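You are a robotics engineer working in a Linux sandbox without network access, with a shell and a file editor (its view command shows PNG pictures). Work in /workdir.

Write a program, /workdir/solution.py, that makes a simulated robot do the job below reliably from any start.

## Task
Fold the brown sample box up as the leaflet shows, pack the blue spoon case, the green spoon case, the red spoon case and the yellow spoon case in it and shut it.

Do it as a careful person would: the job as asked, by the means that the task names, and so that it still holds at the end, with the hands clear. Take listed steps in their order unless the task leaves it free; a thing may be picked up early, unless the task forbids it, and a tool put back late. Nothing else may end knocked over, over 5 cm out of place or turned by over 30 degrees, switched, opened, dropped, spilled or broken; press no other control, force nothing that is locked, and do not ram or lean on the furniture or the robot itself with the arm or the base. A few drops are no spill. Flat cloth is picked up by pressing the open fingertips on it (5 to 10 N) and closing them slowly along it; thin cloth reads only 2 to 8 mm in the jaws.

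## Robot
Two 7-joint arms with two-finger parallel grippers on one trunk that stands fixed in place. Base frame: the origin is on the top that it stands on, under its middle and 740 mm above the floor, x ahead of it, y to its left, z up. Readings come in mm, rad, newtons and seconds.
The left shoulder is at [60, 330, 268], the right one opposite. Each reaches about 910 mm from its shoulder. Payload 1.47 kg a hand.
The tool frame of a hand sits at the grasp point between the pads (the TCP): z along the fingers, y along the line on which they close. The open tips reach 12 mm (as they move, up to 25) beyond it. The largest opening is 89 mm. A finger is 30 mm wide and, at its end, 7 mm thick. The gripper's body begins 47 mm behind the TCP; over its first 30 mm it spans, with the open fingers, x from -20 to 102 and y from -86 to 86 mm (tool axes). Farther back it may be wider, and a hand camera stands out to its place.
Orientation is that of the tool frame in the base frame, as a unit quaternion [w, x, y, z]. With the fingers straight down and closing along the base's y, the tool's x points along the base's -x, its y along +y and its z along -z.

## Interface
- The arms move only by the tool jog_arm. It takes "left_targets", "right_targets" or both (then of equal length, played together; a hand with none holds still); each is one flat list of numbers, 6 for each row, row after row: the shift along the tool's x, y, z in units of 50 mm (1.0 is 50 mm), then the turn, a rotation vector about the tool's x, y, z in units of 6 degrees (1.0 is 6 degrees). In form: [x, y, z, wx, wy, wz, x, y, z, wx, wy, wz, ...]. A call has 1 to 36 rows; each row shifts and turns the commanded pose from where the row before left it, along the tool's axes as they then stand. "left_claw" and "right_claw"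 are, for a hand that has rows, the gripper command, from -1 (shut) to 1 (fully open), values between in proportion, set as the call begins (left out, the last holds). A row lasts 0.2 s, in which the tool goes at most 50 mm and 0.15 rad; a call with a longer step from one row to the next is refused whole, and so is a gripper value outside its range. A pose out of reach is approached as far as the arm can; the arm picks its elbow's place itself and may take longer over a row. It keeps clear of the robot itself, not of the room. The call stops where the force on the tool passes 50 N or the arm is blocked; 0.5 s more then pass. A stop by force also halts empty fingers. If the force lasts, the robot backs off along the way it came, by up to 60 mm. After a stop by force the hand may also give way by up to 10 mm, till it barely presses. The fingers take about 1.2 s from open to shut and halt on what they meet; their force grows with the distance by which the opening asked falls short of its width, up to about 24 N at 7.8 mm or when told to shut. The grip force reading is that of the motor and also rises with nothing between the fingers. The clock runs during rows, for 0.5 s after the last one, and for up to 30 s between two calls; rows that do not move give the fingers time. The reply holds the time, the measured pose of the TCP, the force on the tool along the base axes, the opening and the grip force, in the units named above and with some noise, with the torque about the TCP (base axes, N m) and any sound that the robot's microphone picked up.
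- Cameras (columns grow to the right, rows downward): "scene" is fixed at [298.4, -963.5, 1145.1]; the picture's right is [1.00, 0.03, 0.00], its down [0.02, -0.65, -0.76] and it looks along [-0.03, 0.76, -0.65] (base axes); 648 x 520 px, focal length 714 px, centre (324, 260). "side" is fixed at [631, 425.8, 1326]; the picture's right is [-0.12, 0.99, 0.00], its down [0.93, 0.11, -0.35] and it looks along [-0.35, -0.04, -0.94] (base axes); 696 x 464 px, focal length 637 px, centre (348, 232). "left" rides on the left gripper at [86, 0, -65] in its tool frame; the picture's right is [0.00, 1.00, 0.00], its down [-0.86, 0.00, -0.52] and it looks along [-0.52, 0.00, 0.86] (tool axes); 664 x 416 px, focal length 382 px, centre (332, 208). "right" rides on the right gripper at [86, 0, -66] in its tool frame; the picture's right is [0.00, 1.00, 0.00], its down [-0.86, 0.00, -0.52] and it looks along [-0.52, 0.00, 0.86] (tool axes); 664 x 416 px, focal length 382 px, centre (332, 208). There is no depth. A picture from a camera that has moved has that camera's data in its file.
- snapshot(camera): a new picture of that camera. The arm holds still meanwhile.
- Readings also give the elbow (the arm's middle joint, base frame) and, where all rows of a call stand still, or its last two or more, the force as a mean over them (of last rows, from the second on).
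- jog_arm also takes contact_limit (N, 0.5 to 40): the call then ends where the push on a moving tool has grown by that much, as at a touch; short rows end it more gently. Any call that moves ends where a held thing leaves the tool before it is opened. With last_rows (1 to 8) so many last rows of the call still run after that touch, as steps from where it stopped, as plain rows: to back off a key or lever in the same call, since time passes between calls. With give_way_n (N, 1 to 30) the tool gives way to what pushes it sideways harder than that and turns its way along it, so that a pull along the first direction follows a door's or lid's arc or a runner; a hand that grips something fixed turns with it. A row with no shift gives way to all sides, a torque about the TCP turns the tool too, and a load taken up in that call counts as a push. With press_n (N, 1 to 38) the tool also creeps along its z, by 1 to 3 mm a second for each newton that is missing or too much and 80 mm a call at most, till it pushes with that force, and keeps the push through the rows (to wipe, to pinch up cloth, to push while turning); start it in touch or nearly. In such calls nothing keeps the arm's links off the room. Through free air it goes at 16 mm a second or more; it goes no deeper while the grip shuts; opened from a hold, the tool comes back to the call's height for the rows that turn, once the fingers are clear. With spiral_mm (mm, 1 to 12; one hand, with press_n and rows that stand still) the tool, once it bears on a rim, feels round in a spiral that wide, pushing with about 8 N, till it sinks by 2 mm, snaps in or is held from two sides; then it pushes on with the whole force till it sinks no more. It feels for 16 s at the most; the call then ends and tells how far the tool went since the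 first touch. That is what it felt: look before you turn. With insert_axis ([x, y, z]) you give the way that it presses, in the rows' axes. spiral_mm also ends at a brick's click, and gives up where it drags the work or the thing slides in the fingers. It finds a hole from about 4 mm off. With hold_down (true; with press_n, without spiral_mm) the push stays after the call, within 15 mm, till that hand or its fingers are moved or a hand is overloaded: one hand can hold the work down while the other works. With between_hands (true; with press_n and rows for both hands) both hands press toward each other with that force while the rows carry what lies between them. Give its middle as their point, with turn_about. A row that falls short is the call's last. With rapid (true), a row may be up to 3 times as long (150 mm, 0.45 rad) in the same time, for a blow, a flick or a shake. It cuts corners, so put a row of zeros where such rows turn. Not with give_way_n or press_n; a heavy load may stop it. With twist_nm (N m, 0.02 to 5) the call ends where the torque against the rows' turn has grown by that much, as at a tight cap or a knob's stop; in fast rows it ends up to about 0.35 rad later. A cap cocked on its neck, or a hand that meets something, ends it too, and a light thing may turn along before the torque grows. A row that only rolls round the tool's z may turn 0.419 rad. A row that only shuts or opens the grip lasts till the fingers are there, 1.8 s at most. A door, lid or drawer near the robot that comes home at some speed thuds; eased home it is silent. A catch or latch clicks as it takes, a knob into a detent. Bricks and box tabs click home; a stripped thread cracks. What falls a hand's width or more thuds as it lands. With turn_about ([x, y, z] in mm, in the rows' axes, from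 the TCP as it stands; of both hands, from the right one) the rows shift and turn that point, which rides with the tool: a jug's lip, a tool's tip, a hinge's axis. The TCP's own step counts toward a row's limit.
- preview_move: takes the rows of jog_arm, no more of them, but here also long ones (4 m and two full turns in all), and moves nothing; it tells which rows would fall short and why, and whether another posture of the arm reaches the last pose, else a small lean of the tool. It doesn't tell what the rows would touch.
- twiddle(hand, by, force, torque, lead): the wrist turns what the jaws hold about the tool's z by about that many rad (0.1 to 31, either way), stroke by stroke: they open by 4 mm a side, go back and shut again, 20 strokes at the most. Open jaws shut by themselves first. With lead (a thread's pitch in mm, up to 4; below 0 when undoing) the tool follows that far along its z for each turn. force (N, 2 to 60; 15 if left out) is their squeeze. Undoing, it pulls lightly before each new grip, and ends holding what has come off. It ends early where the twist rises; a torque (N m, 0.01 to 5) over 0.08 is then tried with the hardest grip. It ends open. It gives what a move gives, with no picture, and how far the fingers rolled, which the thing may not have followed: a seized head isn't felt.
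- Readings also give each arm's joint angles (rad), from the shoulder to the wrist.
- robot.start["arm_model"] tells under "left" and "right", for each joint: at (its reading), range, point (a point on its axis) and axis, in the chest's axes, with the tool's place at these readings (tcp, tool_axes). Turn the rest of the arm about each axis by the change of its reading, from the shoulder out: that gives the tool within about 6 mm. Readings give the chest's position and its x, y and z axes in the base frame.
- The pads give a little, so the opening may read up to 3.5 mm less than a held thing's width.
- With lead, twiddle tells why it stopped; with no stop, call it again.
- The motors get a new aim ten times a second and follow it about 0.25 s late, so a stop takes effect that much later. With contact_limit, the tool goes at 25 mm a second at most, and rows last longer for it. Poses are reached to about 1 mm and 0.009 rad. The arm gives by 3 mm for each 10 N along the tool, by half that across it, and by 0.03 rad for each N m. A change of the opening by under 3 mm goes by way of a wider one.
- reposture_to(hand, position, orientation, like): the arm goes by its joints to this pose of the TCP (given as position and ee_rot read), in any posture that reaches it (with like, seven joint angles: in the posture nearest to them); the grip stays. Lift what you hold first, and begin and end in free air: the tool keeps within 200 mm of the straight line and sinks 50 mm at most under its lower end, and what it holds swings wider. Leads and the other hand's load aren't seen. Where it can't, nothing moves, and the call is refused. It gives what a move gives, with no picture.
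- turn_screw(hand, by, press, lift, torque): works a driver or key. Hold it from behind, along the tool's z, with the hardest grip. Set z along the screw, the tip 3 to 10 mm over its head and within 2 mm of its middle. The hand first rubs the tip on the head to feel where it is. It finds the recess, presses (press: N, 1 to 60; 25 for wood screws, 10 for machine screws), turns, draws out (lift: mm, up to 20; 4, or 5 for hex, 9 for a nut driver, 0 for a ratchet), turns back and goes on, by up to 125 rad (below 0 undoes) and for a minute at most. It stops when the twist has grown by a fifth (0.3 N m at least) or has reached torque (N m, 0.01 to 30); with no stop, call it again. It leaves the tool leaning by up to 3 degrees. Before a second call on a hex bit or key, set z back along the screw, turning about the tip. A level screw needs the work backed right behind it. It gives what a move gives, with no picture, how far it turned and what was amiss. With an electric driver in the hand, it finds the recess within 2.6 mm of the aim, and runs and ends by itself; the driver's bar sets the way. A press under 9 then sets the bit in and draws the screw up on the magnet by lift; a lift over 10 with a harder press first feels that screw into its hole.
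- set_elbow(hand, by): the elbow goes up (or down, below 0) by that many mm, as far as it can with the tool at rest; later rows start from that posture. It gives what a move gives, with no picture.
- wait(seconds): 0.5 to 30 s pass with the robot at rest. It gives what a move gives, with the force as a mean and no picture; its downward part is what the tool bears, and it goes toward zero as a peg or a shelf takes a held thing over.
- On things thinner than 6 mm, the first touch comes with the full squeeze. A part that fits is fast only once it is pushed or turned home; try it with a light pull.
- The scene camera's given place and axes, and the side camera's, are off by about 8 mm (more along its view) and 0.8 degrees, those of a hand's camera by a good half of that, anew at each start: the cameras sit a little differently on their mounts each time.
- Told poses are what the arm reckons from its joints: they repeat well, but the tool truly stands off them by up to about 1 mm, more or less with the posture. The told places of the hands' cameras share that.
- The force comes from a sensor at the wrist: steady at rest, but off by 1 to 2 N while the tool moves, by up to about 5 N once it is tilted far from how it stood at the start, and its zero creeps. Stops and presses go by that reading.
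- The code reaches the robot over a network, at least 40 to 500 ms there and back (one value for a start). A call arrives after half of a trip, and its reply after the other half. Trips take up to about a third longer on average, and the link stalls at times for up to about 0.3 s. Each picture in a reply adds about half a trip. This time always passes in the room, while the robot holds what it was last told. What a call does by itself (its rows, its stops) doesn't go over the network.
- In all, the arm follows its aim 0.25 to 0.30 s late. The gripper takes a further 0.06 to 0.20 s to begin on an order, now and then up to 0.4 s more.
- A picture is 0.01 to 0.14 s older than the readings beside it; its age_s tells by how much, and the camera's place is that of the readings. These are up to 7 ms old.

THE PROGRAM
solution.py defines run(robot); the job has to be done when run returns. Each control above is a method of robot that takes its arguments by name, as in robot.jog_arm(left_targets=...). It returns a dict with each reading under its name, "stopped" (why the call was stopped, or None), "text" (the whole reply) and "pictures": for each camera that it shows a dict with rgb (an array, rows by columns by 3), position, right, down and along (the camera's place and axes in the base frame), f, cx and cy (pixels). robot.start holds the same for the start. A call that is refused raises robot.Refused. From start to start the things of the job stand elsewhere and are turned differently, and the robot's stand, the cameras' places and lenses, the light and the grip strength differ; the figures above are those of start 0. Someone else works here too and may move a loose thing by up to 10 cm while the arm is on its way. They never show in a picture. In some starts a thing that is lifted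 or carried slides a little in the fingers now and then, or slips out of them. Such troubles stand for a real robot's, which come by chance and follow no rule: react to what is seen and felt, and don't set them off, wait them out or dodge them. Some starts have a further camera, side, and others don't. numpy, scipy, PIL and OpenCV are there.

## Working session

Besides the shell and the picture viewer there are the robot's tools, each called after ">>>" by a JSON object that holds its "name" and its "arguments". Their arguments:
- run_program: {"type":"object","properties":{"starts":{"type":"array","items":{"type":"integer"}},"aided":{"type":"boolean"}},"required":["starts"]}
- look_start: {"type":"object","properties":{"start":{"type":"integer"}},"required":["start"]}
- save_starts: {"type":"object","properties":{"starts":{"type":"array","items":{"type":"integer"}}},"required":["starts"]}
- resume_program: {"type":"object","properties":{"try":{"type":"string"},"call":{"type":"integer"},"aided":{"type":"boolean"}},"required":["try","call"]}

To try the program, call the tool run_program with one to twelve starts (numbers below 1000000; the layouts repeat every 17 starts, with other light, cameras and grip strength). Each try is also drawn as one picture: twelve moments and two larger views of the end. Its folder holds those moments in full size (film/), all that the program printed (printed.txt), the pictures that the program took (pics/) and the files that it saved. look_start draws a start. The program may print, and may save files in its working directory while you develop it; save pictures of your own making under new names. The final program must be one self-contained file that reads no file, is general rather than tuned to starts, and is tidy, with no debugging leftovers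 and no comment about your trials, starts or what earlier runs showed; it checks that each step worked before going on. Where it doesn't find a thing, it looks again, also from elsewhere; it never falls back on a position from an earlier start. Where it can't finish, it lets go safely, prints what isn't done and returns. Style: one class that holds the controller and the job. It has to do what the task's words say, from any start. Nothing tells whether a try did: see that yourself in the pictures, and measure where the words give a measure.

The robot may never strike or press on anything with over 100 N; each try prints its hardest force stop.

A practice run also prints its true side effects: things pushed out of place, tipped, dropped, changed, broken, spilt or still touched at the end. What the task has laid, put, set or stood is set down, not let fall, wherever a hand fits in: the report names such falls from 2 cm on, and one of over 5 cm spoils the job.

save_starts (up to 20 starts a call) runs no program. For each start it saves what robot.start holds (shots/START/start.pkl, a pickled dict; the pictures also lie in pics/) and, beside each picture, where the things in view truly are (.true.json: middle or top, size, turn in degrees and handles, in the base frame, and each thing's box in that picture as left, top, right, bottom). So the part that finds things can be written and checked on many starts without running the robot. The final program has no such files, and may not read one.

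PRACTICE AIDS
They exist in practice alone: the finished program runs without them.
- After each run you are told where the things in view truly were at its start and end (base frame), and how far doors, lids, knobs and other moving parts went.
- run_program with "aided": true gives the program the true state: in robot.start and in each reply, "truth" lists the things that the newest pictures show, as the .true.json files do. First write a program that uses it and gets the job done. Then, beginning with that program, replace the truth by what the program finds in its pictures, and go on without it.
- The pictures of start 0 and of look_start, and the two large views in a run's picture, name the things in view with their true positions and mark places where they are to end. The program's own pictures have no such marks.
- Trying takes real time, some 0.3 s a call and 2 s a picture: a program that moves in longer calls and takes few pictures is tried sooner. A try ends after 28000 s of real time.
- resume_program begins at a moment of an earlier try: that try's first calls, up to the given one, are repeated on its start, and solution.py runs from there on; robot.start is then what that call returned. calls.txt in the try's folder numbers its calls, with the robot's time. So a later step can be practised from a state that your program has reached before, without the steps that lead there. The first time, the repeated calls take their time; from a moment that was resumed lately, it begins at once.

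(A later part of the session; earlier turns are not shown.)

```bash
cd /workdir; cat src/a_head.py src/b_init.py src/b_util.py src/c_motion.py
```

```text
"""Fold the sample box, pack the four spoon cases and shut the lid.

Lengths are in mm and angles in degrees.  A pose is (TCP, tool axes).  The box frame has its origin
under the middle of the box's floor, u toward the front wall, v to the left of u and z up; a place
is (x, y, angle) of that frame on the table.
"""
import itertools
import re
from collections import Counter
from contextlib import suppress
from types import SimpleNamespace

import cv2
import numpy as np
from scipy import ndimage, sparse
from scipy.optimize import least_squares
from scipy.sparse.csgraph import connected_components, dijkstra
from scipy.spatial import ConvexHull, cKDTree
from scipy.spatial.transform import Rotation

HANDS = ('left', 'right')
OTHER = {'left': 'right', 'right': 'left'}
U, V, UP = np.eye(3)

# The arm: each link's end in that link's axes, and the joints that turn the other way on the left.
UPPER_ARM, FOREARM, WRIST = np.array([[52.5, 0, 293], [-77.5, 0, 342.5], [-76, 0, 247]])
MIRROR = {'left': np.array([-1, 1, -1, 1, -1, 1, -1]), 'right': np.ones(7)}
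FOOT_RADIUS, SHOULDER_RADIUS, ELBOW_ROOM = 64.0, 140.0, 200.0
# The hand as balls in the tool frame: x, y, z, radius, and the share of the opening added to y.
HAND = np.array([[0, s * y, z, r, s * k] for y, z, r, k in
                 ((3, 11, 13, .5), (5, -10, 16, .5), (22, -40, 23, .42), (13, -78, 38, 0), (13, -112, 38, 0))
                 for s in (1, -1)]
                + [[-40, 0, -102, 25, 0], [52, 0, -108, 20, 0], [92, 0, -82, 27, 0],
                   [0, 0, -158, 43, 0], [0, 0, -203, 45, 0], [0, 0, -247, 48, 0]], float)
LINK_BALLS, WRIST_BALLS = 6, 14
RADII = np.r_[HAND[:, 3], 58, 58, 58, 60, 66, 62]
CAMERA_PLACE = np.array([86.0, 0.0, -65.0])
CAMERA_AXES = np.array([[0, -.855, -.519], [1, 0, 0], [0, -.519, .855]])
STEREO_STEPS = CAMERA_AXES.T[:2] * [[45], [-45]]
FULL_GAP = 88.8
HOVER, LOOKOUT = 125.0, 270.0
STRIDES = (30, 15, 7)

# The map of the room: its lowest corner, its number of cells and their size.
MAP_CORNER, MAP_SHAPE, CELL = np.array([-400.0, -1000.0, 0.0]), (130, 200, 45), 10.0
AREA = np.array([(x, y, 0) for x in range(0, 601, 50) for y in range(-650, 651, 50)], float)

# The blank: panel -> (the panel it hangs on, a point of its crease, the way out from there, outline).
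CARD = 3.0
PANELS = {
    'floor': (None, (0, 0), U, [(-66.5, -91.5), (66.5, -91.5), (66.5, 91.5), (-66.5, 91.5)]),
    'front wall': ('floor', (66.5, 0), U, [(66.5, -91.5), (113.5, -91.5), (113.5, 91.5), (66.5, 91.5)]),
    'wall top': ('front wall', (113.5, 0), U, [(113.5, -89), (119.5, -89), (119.5, 89), (113.5, 89)]),
    'inner wall': ('wall top', (119.5, 0), U, [(119.5, -89), (165.5, -87), (165.5, 87), (119.5, 89)]),
    'back wall': ('floor', (-66.5, 0), -U, [(-66.5, -91.5), (-113.5, -91.5), (-113.5, 91.5), (-66.5, 91.5)]),
    'lid': ('back wall', (-113.5, 0), -U, [(-113.5, -87), (-236, -87), (-236, 87), (-113.5, 87)]),
    'flap': ('lid', (-236, 0), -U, [(-236, -82), (-274, -70), (-274, 70), (-236, 82)]),
}
SIDES = {'left': -1, 'right': 1}
for side_name, sign in SIDES.items():
    for part, (parent, crease, out, corners) in {
        'side': ('floor', (0, 91.5), V, [(-63.5, 91.5), (63.5, 91.5), (63.5, 138.5), (-63.5, 138.5)]),
        'front ear': (side_name + ' side', (63.5, 115), U,
                      [(63.5, 93.5), (123.5, 93.5), (123.5, 127), (103.5, 137), (63.5, 137)]),
        'back ear': (side_name + ' side', (-63.5, 115), -U,
                     [(-63.5, 93.5), (-117.5, 93.5), (-117.5, 127), (-97.5, 137), (-63.5, 137)]),
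        'wing': ('lid', (-185, 87), V, [(-119, 87), (-125, 101), (-139, 114.5), (-160, 126), (-214, 126), (-229, 87)]),
        'tab': ('inner wall', (165.5, 51), U, [(165.5, 33), (168.5, 33), (168.5, 69), (165.5, 69)]),
    }.items():
        PANELS[side_name + ' ' + part] = (parent, np.multiply(crease, (1, sign)), out * (1, sign, 1),
                                          np.multiply(corners, (1, sign)))
LID_PIVOT, BACK_HEIGHT, LID_LENGTH = np.array([-66.5, 0, CARD / 2]), 47.0, 122.5
PINCH = np.array([63.5, 0, 26])
SETTING = 36  # rows for which a fold is held so that it springs back less
CREASED = ['left side', 'right side', 'flap', 'left wing', 'right wing']
ROLLED = dict.fromkeys(['front wall', 'wall top', 'inner wall', 'left side', 'right side',
                        'left front ear', 'right front ear'], 90.0)
SHUT = dict.fromkeys(['back wall', 'lid', 'flap', 'left wing', 'right wing', 'left back ear', 'right back ear'], 90.0)

# The cases: their size, the corners of their dark outline, the range of hue and the saturation of each, and their
# places in the box.
CASE_LENGTH, CASE_WIDTH = 62.0, 36.0
CASE_CORNERS = np.array(list(itertools.product((-29, 29), (-16, 16), (5, 20))), float)
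HUES = {'blue': (195, 245, .6), 'green': (95, 175, .42), 'red': (-20, 14, .6), 'yellow': (38, 65, .65)}
SLOTS = np.array([(u, v, 0) for u in (-29, 23) for v in (-42, 42)], float)
GRASP_PLAY, GRASP_HEIGHT, DRAG_GAP = 16.0, 8.0, 70.0


class Job:
    """The controller of both arms, and the job that it does with them."""

    def __init__(self, robot):
        start = robot.start
        self.robot, self.last = robot, start
        self.shoulder = {hand: np.add(start['chest position'], start['arm_model'][hand]['point'][1]) for hand in HANDS}
        self.aim = {hand: self.pose(hand) for hand in HANDS}
        self.zero = {hand: np.zeros(3) for hand in HANDS}
        self.load = {hand: 0.0 for hand in HANDS}
        self.mounts = np.zeros((2, 6))
        self.tints = {hand: np.ones(3, np.float32) for hand in HANDS}
        self.place, self.folds, self.cases, self.packed, self.vacant = None, {}, {}, [], []
        self.done, self.tries, self.barred, self.calibrated, self.clicks = set(), Counter(), [], False, 0
        self.table, self.daring = np.zeros((0, 3)), 0
        self.inside = np.array([picture['position'] for picture in start['pictures'].values()], float)
        arms = [self.discs(self.balls_now(hand)[0], RADII + 45) for hand in HANDS]
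        self.chart(np.zeros((0, 3)), np.concatenate([*arms, self.discs(list(self.shoulder.values()), ELBOW_ROOM)]))


class Trouble(Exception):
    """A move or a step did not go as it should."""


class NoWay(Trouble):
    """An arm cannot get to where it is wanted."""


class NoPlace(Trouble):
    """The box cannot be brought to where a step can be done."""


def sin(angle):
    return np.sin(np.radians(angle))


def cos(angle):
    return np.cos(np.radians(angle))


def wrap(angle, period=360.0):
    return (angle + period / 2) % period - period / 2


def norm(vector):
    return np.linalg.norm(vector, axis=-1)


def unit(vector):
    return vector / np.maximum(norm(vector), 1e-9)[..., None]


def dot(a, b):
    return (a * b).sum(-1)


def bearing(vector):
    return np.degrees(np.arctan2(vector[..., 1], vector[..., 0]))


def heading(angle):
    return np.stack([cos(angle), sin(angle), np.zeros_like(angle, float)], -1)


def yaw(angle):
    first = heading(angle)
    return np.stack([first, np.cross(UP, first), first * 0 + UP], -1)


def grid(*values):
    return np.stack(np.meshgrid(*values, indexing='ij'), -1).astype(float)


def axes(fingers, camera):
    """Tool axes from the way the fingers point and the side that the camera is on."""
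    z = unit(fingers)
    x = unit(camera - z * dot(camera, z))
    return np.column_stack([x, np.cross(z, x), z])


def leaning(toward, angle):
    """The way the fingers point when the hand's body leans toward a level direction."""
    return -toward * sin(angle) - UP * cos(angle)


def tip_pose(point, fingers, camera, gap=0.0):
    """The pose that puts the middle between the fingertips at a point."""
    turn = axes(fingers, camera)
    reach = np.sqrt(55.0 ** 2 - (gap / 2 - 9.6) ** 2) - 29.85
    return np.asarray(point, float) - turn[:, 2] * reach, turn


def moved(pose, by):
    return pose[0] + by, pose[1]


def level(pose, height):
    return moved(pose, UP * (height - pose[0][2]))


def above(pose, height):
    return level(pose, max(height, pose[0][2]))


def stack(poses):
    return np.array([pose[0] for pose in poses]), np.array([pose[1] for pose in poses])


def subdivided(poses, step):
    """A way through poses in steps that a row can take."""
    way = poses[:1]
    for (point, turn), (goal, goal_turn) in zip(poses, poses[1:]):
        twist = Rotation.from_matrix(turn.T @ goal_turn).as_rotvec()
        count = max(1, int(np.ceil(max(norm(goal - point) / step, norm(twist) / .12) - 1e-6)))
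        way += [(point + (goal - point) * share, turn @ Rotation.from_rotvec(twist * share).as_matrix())
                for share in np.arange(1, count + 1) / count]
    return way


def rows(way):
    """The flat list of rows that leads from each of these poses to the next."""
    points, turns = stack(way)
    back = turns[:-1].transpose(0, 2, 1)
    shifts = (back @ np.diff(points, axis=0)[..., None])[..., 0]
    twists = Rotation.from_matrix(back @ turns[1:]).as_rotvec(degrees=True)
    return np.c_[shifts / 50, twists / 6].round(7).ravel().tolist()


def spread(place, points):
    """Points of the box frame in the base frame, for one place or for a stack of them."""
    place = np.asarray(place, float)
    return points @ np.swapaxes(yaw(place[..., 2]), -1, -2) + (place * (1, 1, 0))[..., None, :]


def placed(place, pose):
    """A pose of the box frame in the base frame."""
    return spread(place, pose[0][None])[0], yaw(place[2]) @ pose[1]


def rim(corners, spacing):
    """Points along the edges of a polygon."""
    return np.concatenate([np.linspace(a, b, int(norm(b - a) / spacing) + 1, endpoint=False)
                           for a, b in zip(corners, np.roll(corners, -1, 0))])


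def panels(folds):
    """The corners of each panel, its outer face first, at these angles of the creases."""
    frames, shape = {None: (np.eye(3), np.zeros(3))}, {}
    for name, (parent, crease, out, corners) in PANELS.items():
        turn, shift = frames[parent]
        angle, pivot = folds.get(name, 0.0), np.array([*crease, CARD / 2])
        if angle:
            bend = Rotation.from_rotvec(np.cross(out, UP) * angle, degrees=True).as_matrix()
            turn, shift = turn @ bend, shift + turn @ (pivot - bend @ pivot)
        frames[name] = turn, shift
        shape[name] = np.array([(u, v, z) for z in (0, CARD) for u, v in corners]) @ turn.T + shift
    return shape


def edges(folds, names=PANELS, spacing=20.0):
    """Points along the edges of these panels."""
    shape = panels(folds)
    return np.concatenate([rim(shape[name][:len(shape[name]) // 2], spacing) for name in names])


def family(name):
    """A panel and all that hang on it."""
    return [name] * (name in PANELS) + [kin for child in PANELS if PANELS[child][0] == name for kin in family(child)]


def outcomes(name):
    """The angles at which the creases may stand after a try at a step, the intended ones first."""
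    if name in CREASED:
        return [{**dict.fromkeys(family(name), -33.0 * (angle > 40)), name: angle}
                for angle in (72 if name == 'flap' else 90 if 'wing' in name else 80, 0, 12, 30, 50)]
    if 'ear' in name:
        return [{name: angle} for angle in (80 if 'front' in name else 90, -33, 0, 30)]
    if name == 'front wall':
        return [ROLLED] + [dict(zip(ROLLED, (*angles, 77, 77, 80, 80)))
                           for angles in ((0, 0, 0), (3, 3, 8), (3, 20, 20), (25, 20, 0), (25, 40, 20), (45, 60, 40))]
    raised = [{'back wall': back, 'lid': lid} for back in (40, 0, 12, 26, 55, 70) for lid in (0, 15, 30, 45, 60)]
    shut = [{**SHUT, 'lid': angle} for angle in (90, 80, 70, 55)]
    return {'back wall': raised, 'lid': shut + raised}.get(name, [{}])


def stance(work, hold=(), gaps=(0, 0), hands=HANDS, **details):
    """A way to do a step: key poses of the working and the holding hand, their openings, and who may work."""
    return SimpleNamespace(work=work, hold=hold, gaps=gaps, hands=hands, **details)


def holding(point, away, camera):
    """The pose of shut fingertips on flat card, with the hand leaning away from the work."""
    return tip_pose(point + CARD * UP, leaning(away, 15), camera)


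def upright(origin, out, camera):
    """A function that gives the pose of shut, upright fingertips by distance out from a point and height."""
    return lambda distance, height: tip_pose(origin + out * distance + UP * height, -UP, camera)


def lid_end(back, lid):
    """Where the lid's far crease is at these angles of the back wall and the lid."""
    return LID_PIVOT + BACK_HEIGHT * rising(back) + LID_LENGTH * rising(back + lid)


def rising(angle):
    """The direction of a panel behind the floor that has risen by an angle."""
    return UP * sin(angle) - U * cos(angle)


def pushing(point, lean, camera, under=0.0, gap=0.0):
    """The pose in which the front finger, leaning back, has a point on its face this far from its tip."""
    fingers, face = leaning(-U, lean), rising(180 - lean)
    return tip_pose(point + fingers * under - face * (gap / 2 + min(12, 6.5 + under / 4)), fingers, camera, gap)

    # ------------------------------------------------------------------ moving the arms

    def pose(self, hand):
        w, x, y, z = self.last[hand + '_ee_rot']
        return np.array(self.last[hand + '_position'], float), Rotation.from_quat([x, y, z, w]).as_matrix()

    def joints(self, hand):
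        return np.array(self.last[hand + '_joint angles'], float)

    def gap(self, hand):
        return self.last[hand + '_finger_gap']

    def force(self, hand):
        """The force on the tool since it was last tared, in the box frame."""
        return (np.array(self.last[hand + '_ft_force'], float) - self.zero[hand]) @ yaw(self.place[2])

    def tare(self, hand):
        self.zero[hand] = np.array(self.last[hand + '_ft_force'], float)

    def jog(self, paths, step=40.0, gaps=None, rest=0, limit=None, check=True):
        """Move hands through lists of poses; a hand without any keeps its aim, and so its push."""
        ways = {hand: subdivided([self.aim[hand], *paths.get(hand, ())], step) for hand in HANDS}
        count = max(map(len, ways.values())) + rest
        ways = {hand: way + way[-1:] * (count - len(way)) for hand, way in ways.items()}
        extra = {hand + '_claw': float(np.clip(2 * gap / FULL_GAP - 1, -1, 1)) for hand, gap in (gaps or {}).items()}
        if limit:
            extra['contact_limit'] = limit
        for first in range(0, count - 1, 36):
            targets = {hand + '_targets': rows(way[first:first + 37]) for hand, way in ways.items()}
            self.last = self.robot.jog_arm(**targets, **extra)
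            self.clicks += self.last['text'].count('click')
            eased = re.search(r'row (\d+).*left the tool', self.last['stopped'] or '')
            if eased and not any(self.load.values()):  # card that gives way between the fingers ends a call too
                self.aim = {hand: self.pose(hand) for hand in HANDS}
                left = min(first + int(eased[1]) + 1, count - 1)
                return self.jog({hand: way[left:] for hand, way in ways.items()}, step, None, 0, limit)
            if self.last['stopped']:
                break
        self.arrive({hand: path[-1] for hand, path in paths.items()}, check)

    def arrive(self, goals, check=True):
        """Note the new aims, or raise if the last call was stopped or fell short of them."""
        if self.last['stopped']:
            self.aim = {hand: self.pose(hand) for hand in HANDS}
            raise Trouble(self.last['stopped'])
        self.aim.update(goals)
        for hand, goal in goals.items():
            short = norm(self.pose(hand)[0] - goal[0])
            if check and short > 6 + .7 * norm(self.last[hand + '_ft_force']):
                self.jog({hand: [self.pose(hand)]}, check=False)
                self.aim[hand] = self.pose(hand)
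                raise Trouble('the %s hand stayed %.0f mm short of its aim' % (hand, short))

    def go(self, hand, poses, gap=None, **options):
        """Move one hand through poses of the box frame."""
        self.jog({hand: [placed(self.place, pose) for pose in poses]},
                 gaps=None if gap is None else {hand: gap}, **options)

    def nudge(self, hand, by, **options):
        """Shift one hand's aim along the axes of the box frame."""
        self.jog({hand: [moved(self.aim[hand], yaw(self.place[2]) @ by)]}, **options)

    def steer(self, hand, pose, **options):
        """Move to a pose of the box frame, aiming off by as much as the load bends the arm aside."""
        bent = np.clip((self.aim[hand][0] - self.pose(hand)[0]) * (1, 1, 0), -8, 8)
        self.go(hand, [moved(pose, bent @ yaw(self.place[2]))], **options)

    def grip(self, gaps):
        """Open or shut hands and give the fingers time."""
        change = max((abs(gap - self.gap(hand)) for hand, gap in gaps.items()), default=0)
        if change > 1:
            self.jog({}, gaps=gaps, rest=2 + int(change / 14))

    def rise(self, hands=HANDS, height=HOVER):
        self.jog({hand: [above(self.aim[hand], height)] for hand in hands}, step=25)

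    def overlook(self, hands=HANDS):
        """Rise as high as there is room, for a wider view."""
        for hand in hands:
            poses = [above(self.aim[hand], height) for height in np.linspace(HOVER, LOOKOUT, 7)[1:]]
            apart = self.apart(self.balls_at(hand, poses, self.gap(hand)), self.balls_now(OTHER[hand]))[:, 0]
            free = np.minimum(self.room(hand, *stack(poses), self.gap(hand)), apart - 15) > 0
            if free[0]:
                self.jog({hand: [poses[np.argmin(np.r_[free, False]) - 1]]})

    # ------------------------------------------------------------------ reach and clearance

    def links(self, hand, joints):
        """TCP, tool axes, wrist and elbow for a stack of joint angles."""
        q = np.atleast_2d(joints) * MIRROR[hand]
        upper = Rotation.from_euler('ZYZ', q[:, :3])
        lower = upper * Rotation.from_euler('YZ', q[:, 3:5] * (1, 0))
        last = lower * Rotation.from_euler('ZY', q[:, 4:6])
        elbow = self.shoulder[hand] + upper.apply(UPPER_ARM)
        wrist = elbow + lower.apply(FOREARM)
        turns = (last * Rotation.from_rotvec(np.outer(q[:, 6] + np.pi, UP))).as_matrix()
        return wrist + last.apply(WRIST), turns, wrist, elbow

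    def posture(self, hand, points, turns, passing=False):
        """For stacked poses with the elbow up: the links, the joint angles and the margin of reach.

        In poses that are only passed, the wrist may straighten: the arm then swings its elbow aside.
        """
        shoulder, fingers = self.shoulder[hand], turns[:, :, 2]
        upper, lower = norm(UPPER_ARM), norm(FOREARM)
        back = points - fingers * WRIST[2]
        outward = unit((back - shoulder) * (1, 1, 0))
        aside = unit(outward - fingers * dot(outward, fingers)[:, None])
        for _ in range(4):
            wrist = back + aside * WRIST[0]
            span, ahead = norm(wrist - shoulder), unit((wrist - shoulder) * (1, 1, 0))
            corner = np.arccos(np.clip((upper ** 2 + span ** 2 - lower ** 2) / (2 * upper * span), -1, 1))
            rise = np.arcsin((wrist - shoulder)[:, 2] / span) + corner
            elbow = shoulder + upper * (ahead * np.cos(rise)[:, None] + UP * np.sin(rise)[:, None])
            fall = np.arctan2((wrist - elbow)[:, 2], dot(wrist - elbow, ahead)) + np.arctan(FOREARM[0] / FOREARM[2])
            forearm = ahead * np.cos(fall)[:, None] + UP * np.sin(fall)[:, None]
            across = forearm - fingers * dot(forearm, fingers)[:, None]
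            bend = dot(across, aside)
            aside = unit(aside + 2 * unit(across) * np.sign(bend)[:, None])
        roll = np.arctan2(dot(aside, turns[:, :, 1]), dot(aside, turns[:, :, 0]))
        pitch = np.arctan2(UPPER_ARM[2], UPPER_ARM[0]) - rise
        sideways, hinge = np.cross(UP, ahead), np.cross(aside, fingers)
        joints = np.stack([np.radians(bearing(ahead)), pitch, 0 * pitch, np.pi / 2 - pitch - fall,
                           np.arctan2(dot(np.cross(sideways, hinge), forearm), dot(sideways, hinge)),
                           np.arctan2(bend, dot(forearm, fingers)), -roll], -1) * MIRROR[hand]
        wrist_margin = np.where(passing & (bend < .3), 99, np.minimum(100 * (2.9 - abs(roll)), 250 * (bend - .12)))
        margin = np.min([span - 150, 632 - span, dot(wrist - shoulder, outward) - 60, wrist_margin], axis=0)
        return (points, turns, wrist, elbow), joints, margin

    def balls(self, hand, links, gap):
        """The middles of the balls that stand for an arm, those of the hand first."""
        points, turns, wrist, elbow = links
        local = HAND[:, :3] + np.outer(HAND[:, 4], V) * gap
        arm = [wrist + (elbow - wrist) * t for t in (0, .25, .5, .75, 1)] + [(elbow + self.shoulder[hand]) / 2]
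        return np.concatenate([points[:, None] + local @ turns.transpose(0, 2, 1), np.stack(arm, 1)], 1)

    def balls_at(self, hand, poses, gap):
        return self.balls(hand, self.posture(hand, *stack(poses))[0], gap)

    def balls_now(self, hand):
        return self.balls(hand, self.pose_links(hand), self.gap(hand))

    def pose_links(self, hand):
        return stack([self.pose(hand)]) + self.links(hand, self.joints(hand))[2:]

    def clearance(self, hand, balls, first=0):
        """How far each stack of balls keeps from the room's things, from this ball on, and from the robot."""
        cells = np.moveaxis((balls - MAP_CORNER) / CELL, -1, 0)
        clear = ndimage.map_coordinates(self.field, cells, order=1, mode='nearest')
        clear[:, :first] = np.inf
        kept = np.interp(balls[:, :len(HAND), 2], (80, 110), (83, 72))  # what the robot keeps free round its feet
        clear[:, :len(HAND)] = np.minimum(clear[:, :len(HAND)], self.off_feet(balls[:, :len(HAND)], kept))
        off = balls - self.shoulder[OTHER[hand]]
        off -= UP * np.clip(off[..., 2:], 0, 110)
        return (np.minimum(clear, norm(off) - SHOULDER_RADIUS) - RADII).min(1)

    def off_feet(self, points, radius=FOOT_RADIUS):
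        """How far points stay from the arms' columns and the plugs behind them."""
        x, y, z = np.moveaxis(points, -1, 0)
        ahead, aside = x - self.shoulder['left'][0], abs(y) - self.shoulder['left'][1]
        plug = np.sqrt((ahead + 70) ** 2 + aside ** 2 + (z - 25) ** 2) - 35
        return np.minimum(np.hypot(ahead, aside) - radius, plug)

    def room(self, hand, points, turns, gap=0.0, first=0):
        """For stacked poses, the lesser of the margin of reach and the clearance."""
        links, _, margin = self.posture(hand, points, turns)
        return np.minimum(margin, self.clearance(hand, self.balls(hand, links, gap), first))

    @staticmethod
    def apart(mine, theirs, hands=True):
        """The clearance between two arms, for each posture of one against each of the other."""
        a, b = mine.reshape(-1, 3), theirs.reshape(-1, 3)
        off = np.sqrt(np.maximum(dot(a, a)[:, None] + dot(b, b) - 2 * a @ b.T, 0))
        off = off.reshape(*mine.shape[:2], *theirs.shape[:2])
        if not hands:
            off[:, :WRIST_BALLS, :, :WRIST_BALLS] = np.inf
        return (off - RADII[:, None, None] - RADII).min(axis=(1, 3))

    # ------------------------------------------------------------------ travelling

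    def route(self, hand, start, joints, goal, other):
        """Poses to pass on a free way up, across by the joints and down, or None."""
        box = cKDTree(spread(self.place, edges(self.folds))) if self.place is not None else None

        def free(balls):
            off = (box.query(balls)[0] - RADII).min(1) - self.load[hand] if box else np.full(len(balls), 99.0)
            return np.array([self.clearance(hand, balls), self.apart(balls, other)[:, 0], off]).min(1)

        ends = np.r_[self.balls(hand, self.links(hand, joints), self.gap(hand)), self.balls_at(hand, [goal], self.gap(hand))]
        needed = np.minimum(free(ends) - 4, (0, 15, 20))
        foot = self.shoulder[hand] * (1, 1, 0)
        detours = [(0, None), *itertools.product((.5, 0, 1), (400, 300, 235, 500))]
        ceiling = max(LOOKOUT, start[0][2], goal[0][2]) + 20 if self.done else np.inf
        for shift, (share, radius), height in itertools.product((above, level), detours, (HOVER, 190, 235, LOOKOUT)):
            way = [shift(start, height), shift(goal, height)]
            if radius:
                middle = self.links(hand, (1 - share, share) @ self.posture(hand, *stack(way))[1])
                way.insert(1, (foot + unit((middle[0][0] - foot) * (1, 1, 0)) * radius + UP * height, middle[1][0]))
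            _, stops, margin = self.posture(hand, *stack([start, *way, goal]))
            rise = stops[1] - stops[0]
            stops[:2] = joints, joints + rise * (abs(rise).max() < 1)
            passed = np.concatenate([np.linspace(a, b, 12) for a, b in zip(stops, stops[1:])])
            links = self.links(hand, passed)
            heights = links[0][12:-12, 2]
            if (margin[1:-1].min() >= min(0, margin[[0, -1]].min()) - 5
                    and HOVER - 25 < heights.min() and heights.max() < ceiling
                    and np.all(free(self.balls(hand, links, self.gap(hand))) >= needed)):
                return way + [goal]
        return None

    def follow(self, hand, way):
        """Take a route: straight up, across by the joints where it is far, and straight down."""
        if norm(way[0][0] - self.aim[hand][0]) > 2:
            self.jog({hand: way[:1]}, step=25)
        for pose in way[1:-1]:
            like = self.posture(hand, *stack([pose]))[1][0]
            if abs(like - self.joints(hand)).max() < .3:
                self.jog({hand: [pose]})
                continue
            x, y, z, w = Rotation.from_matrix(pose[1]).as_quat().tolist()
            self.aim[OTHER[hand]] = self.pose(OTHER[hand])
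            try:
                self.last = self.robot.reposture_to(hand=hand, position=pose[0].tolist(), orientation=[w, x, y, z],
                                                    like=like.tolist())
            except self.robot.Refused as refusal:
                raise NoWay('the %s arm was refused its way: %s' % (hand, refusal))
            self.arrive({hand: pose})
        if norm(way[-1][0] - way[-2][0]) > 2:
            self.jog({hand: way[-1:]}, step=25)

    def rests(self, hand, avoid):
        """Poses in which an arm may wait clear of some postures of the other, the best first."""
        foot = self.shoulder[hand] * (1, 1, 0)
        roll = self.joints(hand)[6] * MIRROR[hand][6]
        poses = [(foot + heading(angle) * radius + UP * height, axes(-UP, heading(angle - np.degrees(turn))))
                 for angle in range(-90, 91, 15) for radius in (270, 330, 400) for height in (170, 250)
                 for turn in (np.clip(roll, -2.6, 2.6), 0, 1.5, -1.5)]
        links, joints, margin = self.posture(hand, *stack(poses))
        balls = self.balls(hand, links, self.gap(hand))
        room, apart = np.minimum(margin, self.clearance(hand, balls)), self.apart(balls, avoid).min(1)
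        merit = np.minimum(apart, 90) + np.minimum(room, 25) - 10 * abs(joints - self.joints(hand)).sum(1)
        return [poses[i] for i in np.argsort(-merit) if room[i] > 3 and apart[i] > 5][:1]

    def travel(self, goals, later=()):
        """Bring hands to poses of the base frame; an idle arm also makes way for the later poses of the other."""
        goals = dict(goals)
        ends = {hand: self.balls_at(hand, [goal, *later], self.gap(hand)) for hand, goal in goals.items()}
        for hand in HANDS:
            if hand not in goals and self.apart(self.balls_now(hand), ends[OTHER[hand]]).min() < 40:
                goals.update({hand: pose for pose in self.rests(hand, ends[OTHER[hand]])})
        asides = [[(hand, pose) for pose in self.rests(
            hand, np.concatenate([self.balls_now(OTHER[hand]), ends.get(OTHER[hand], self.balls_now(OTHER[hand]))]))]
            for hand in HANDS]
        for before in ([], *asides, asides[0] + asides[1], asides[1] + asides[0]):
            for order in itertools.permutations(goals.items()):
                at = {hand: (self.aim[hand], self.joints(hand)) for hand in HANDS}
                balls, legs = {hand: self.balls_now(hand) for hand in HANDS}, []
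                for hand, goal in before + list(order):
                    end = self.balls_at(hand, [goal], self.gap(hand))
                    way = self.apart(end, balls[OTHER[hand]]).min() > -3 and self.route(
                        hand, *at[hand], goal, balls[OTHER[hand]])
                    if not way:
                        break
                    legs.append((hand, way))
                    at[hand], balls[hand] = (goal, self.posture(hand, *stack([goal]))[1][0]), end
                else:
                    for hand, way in legs:
                        self.follow(hand, way)
                    return
        raise NoWay('there is no free way for the arms')
```

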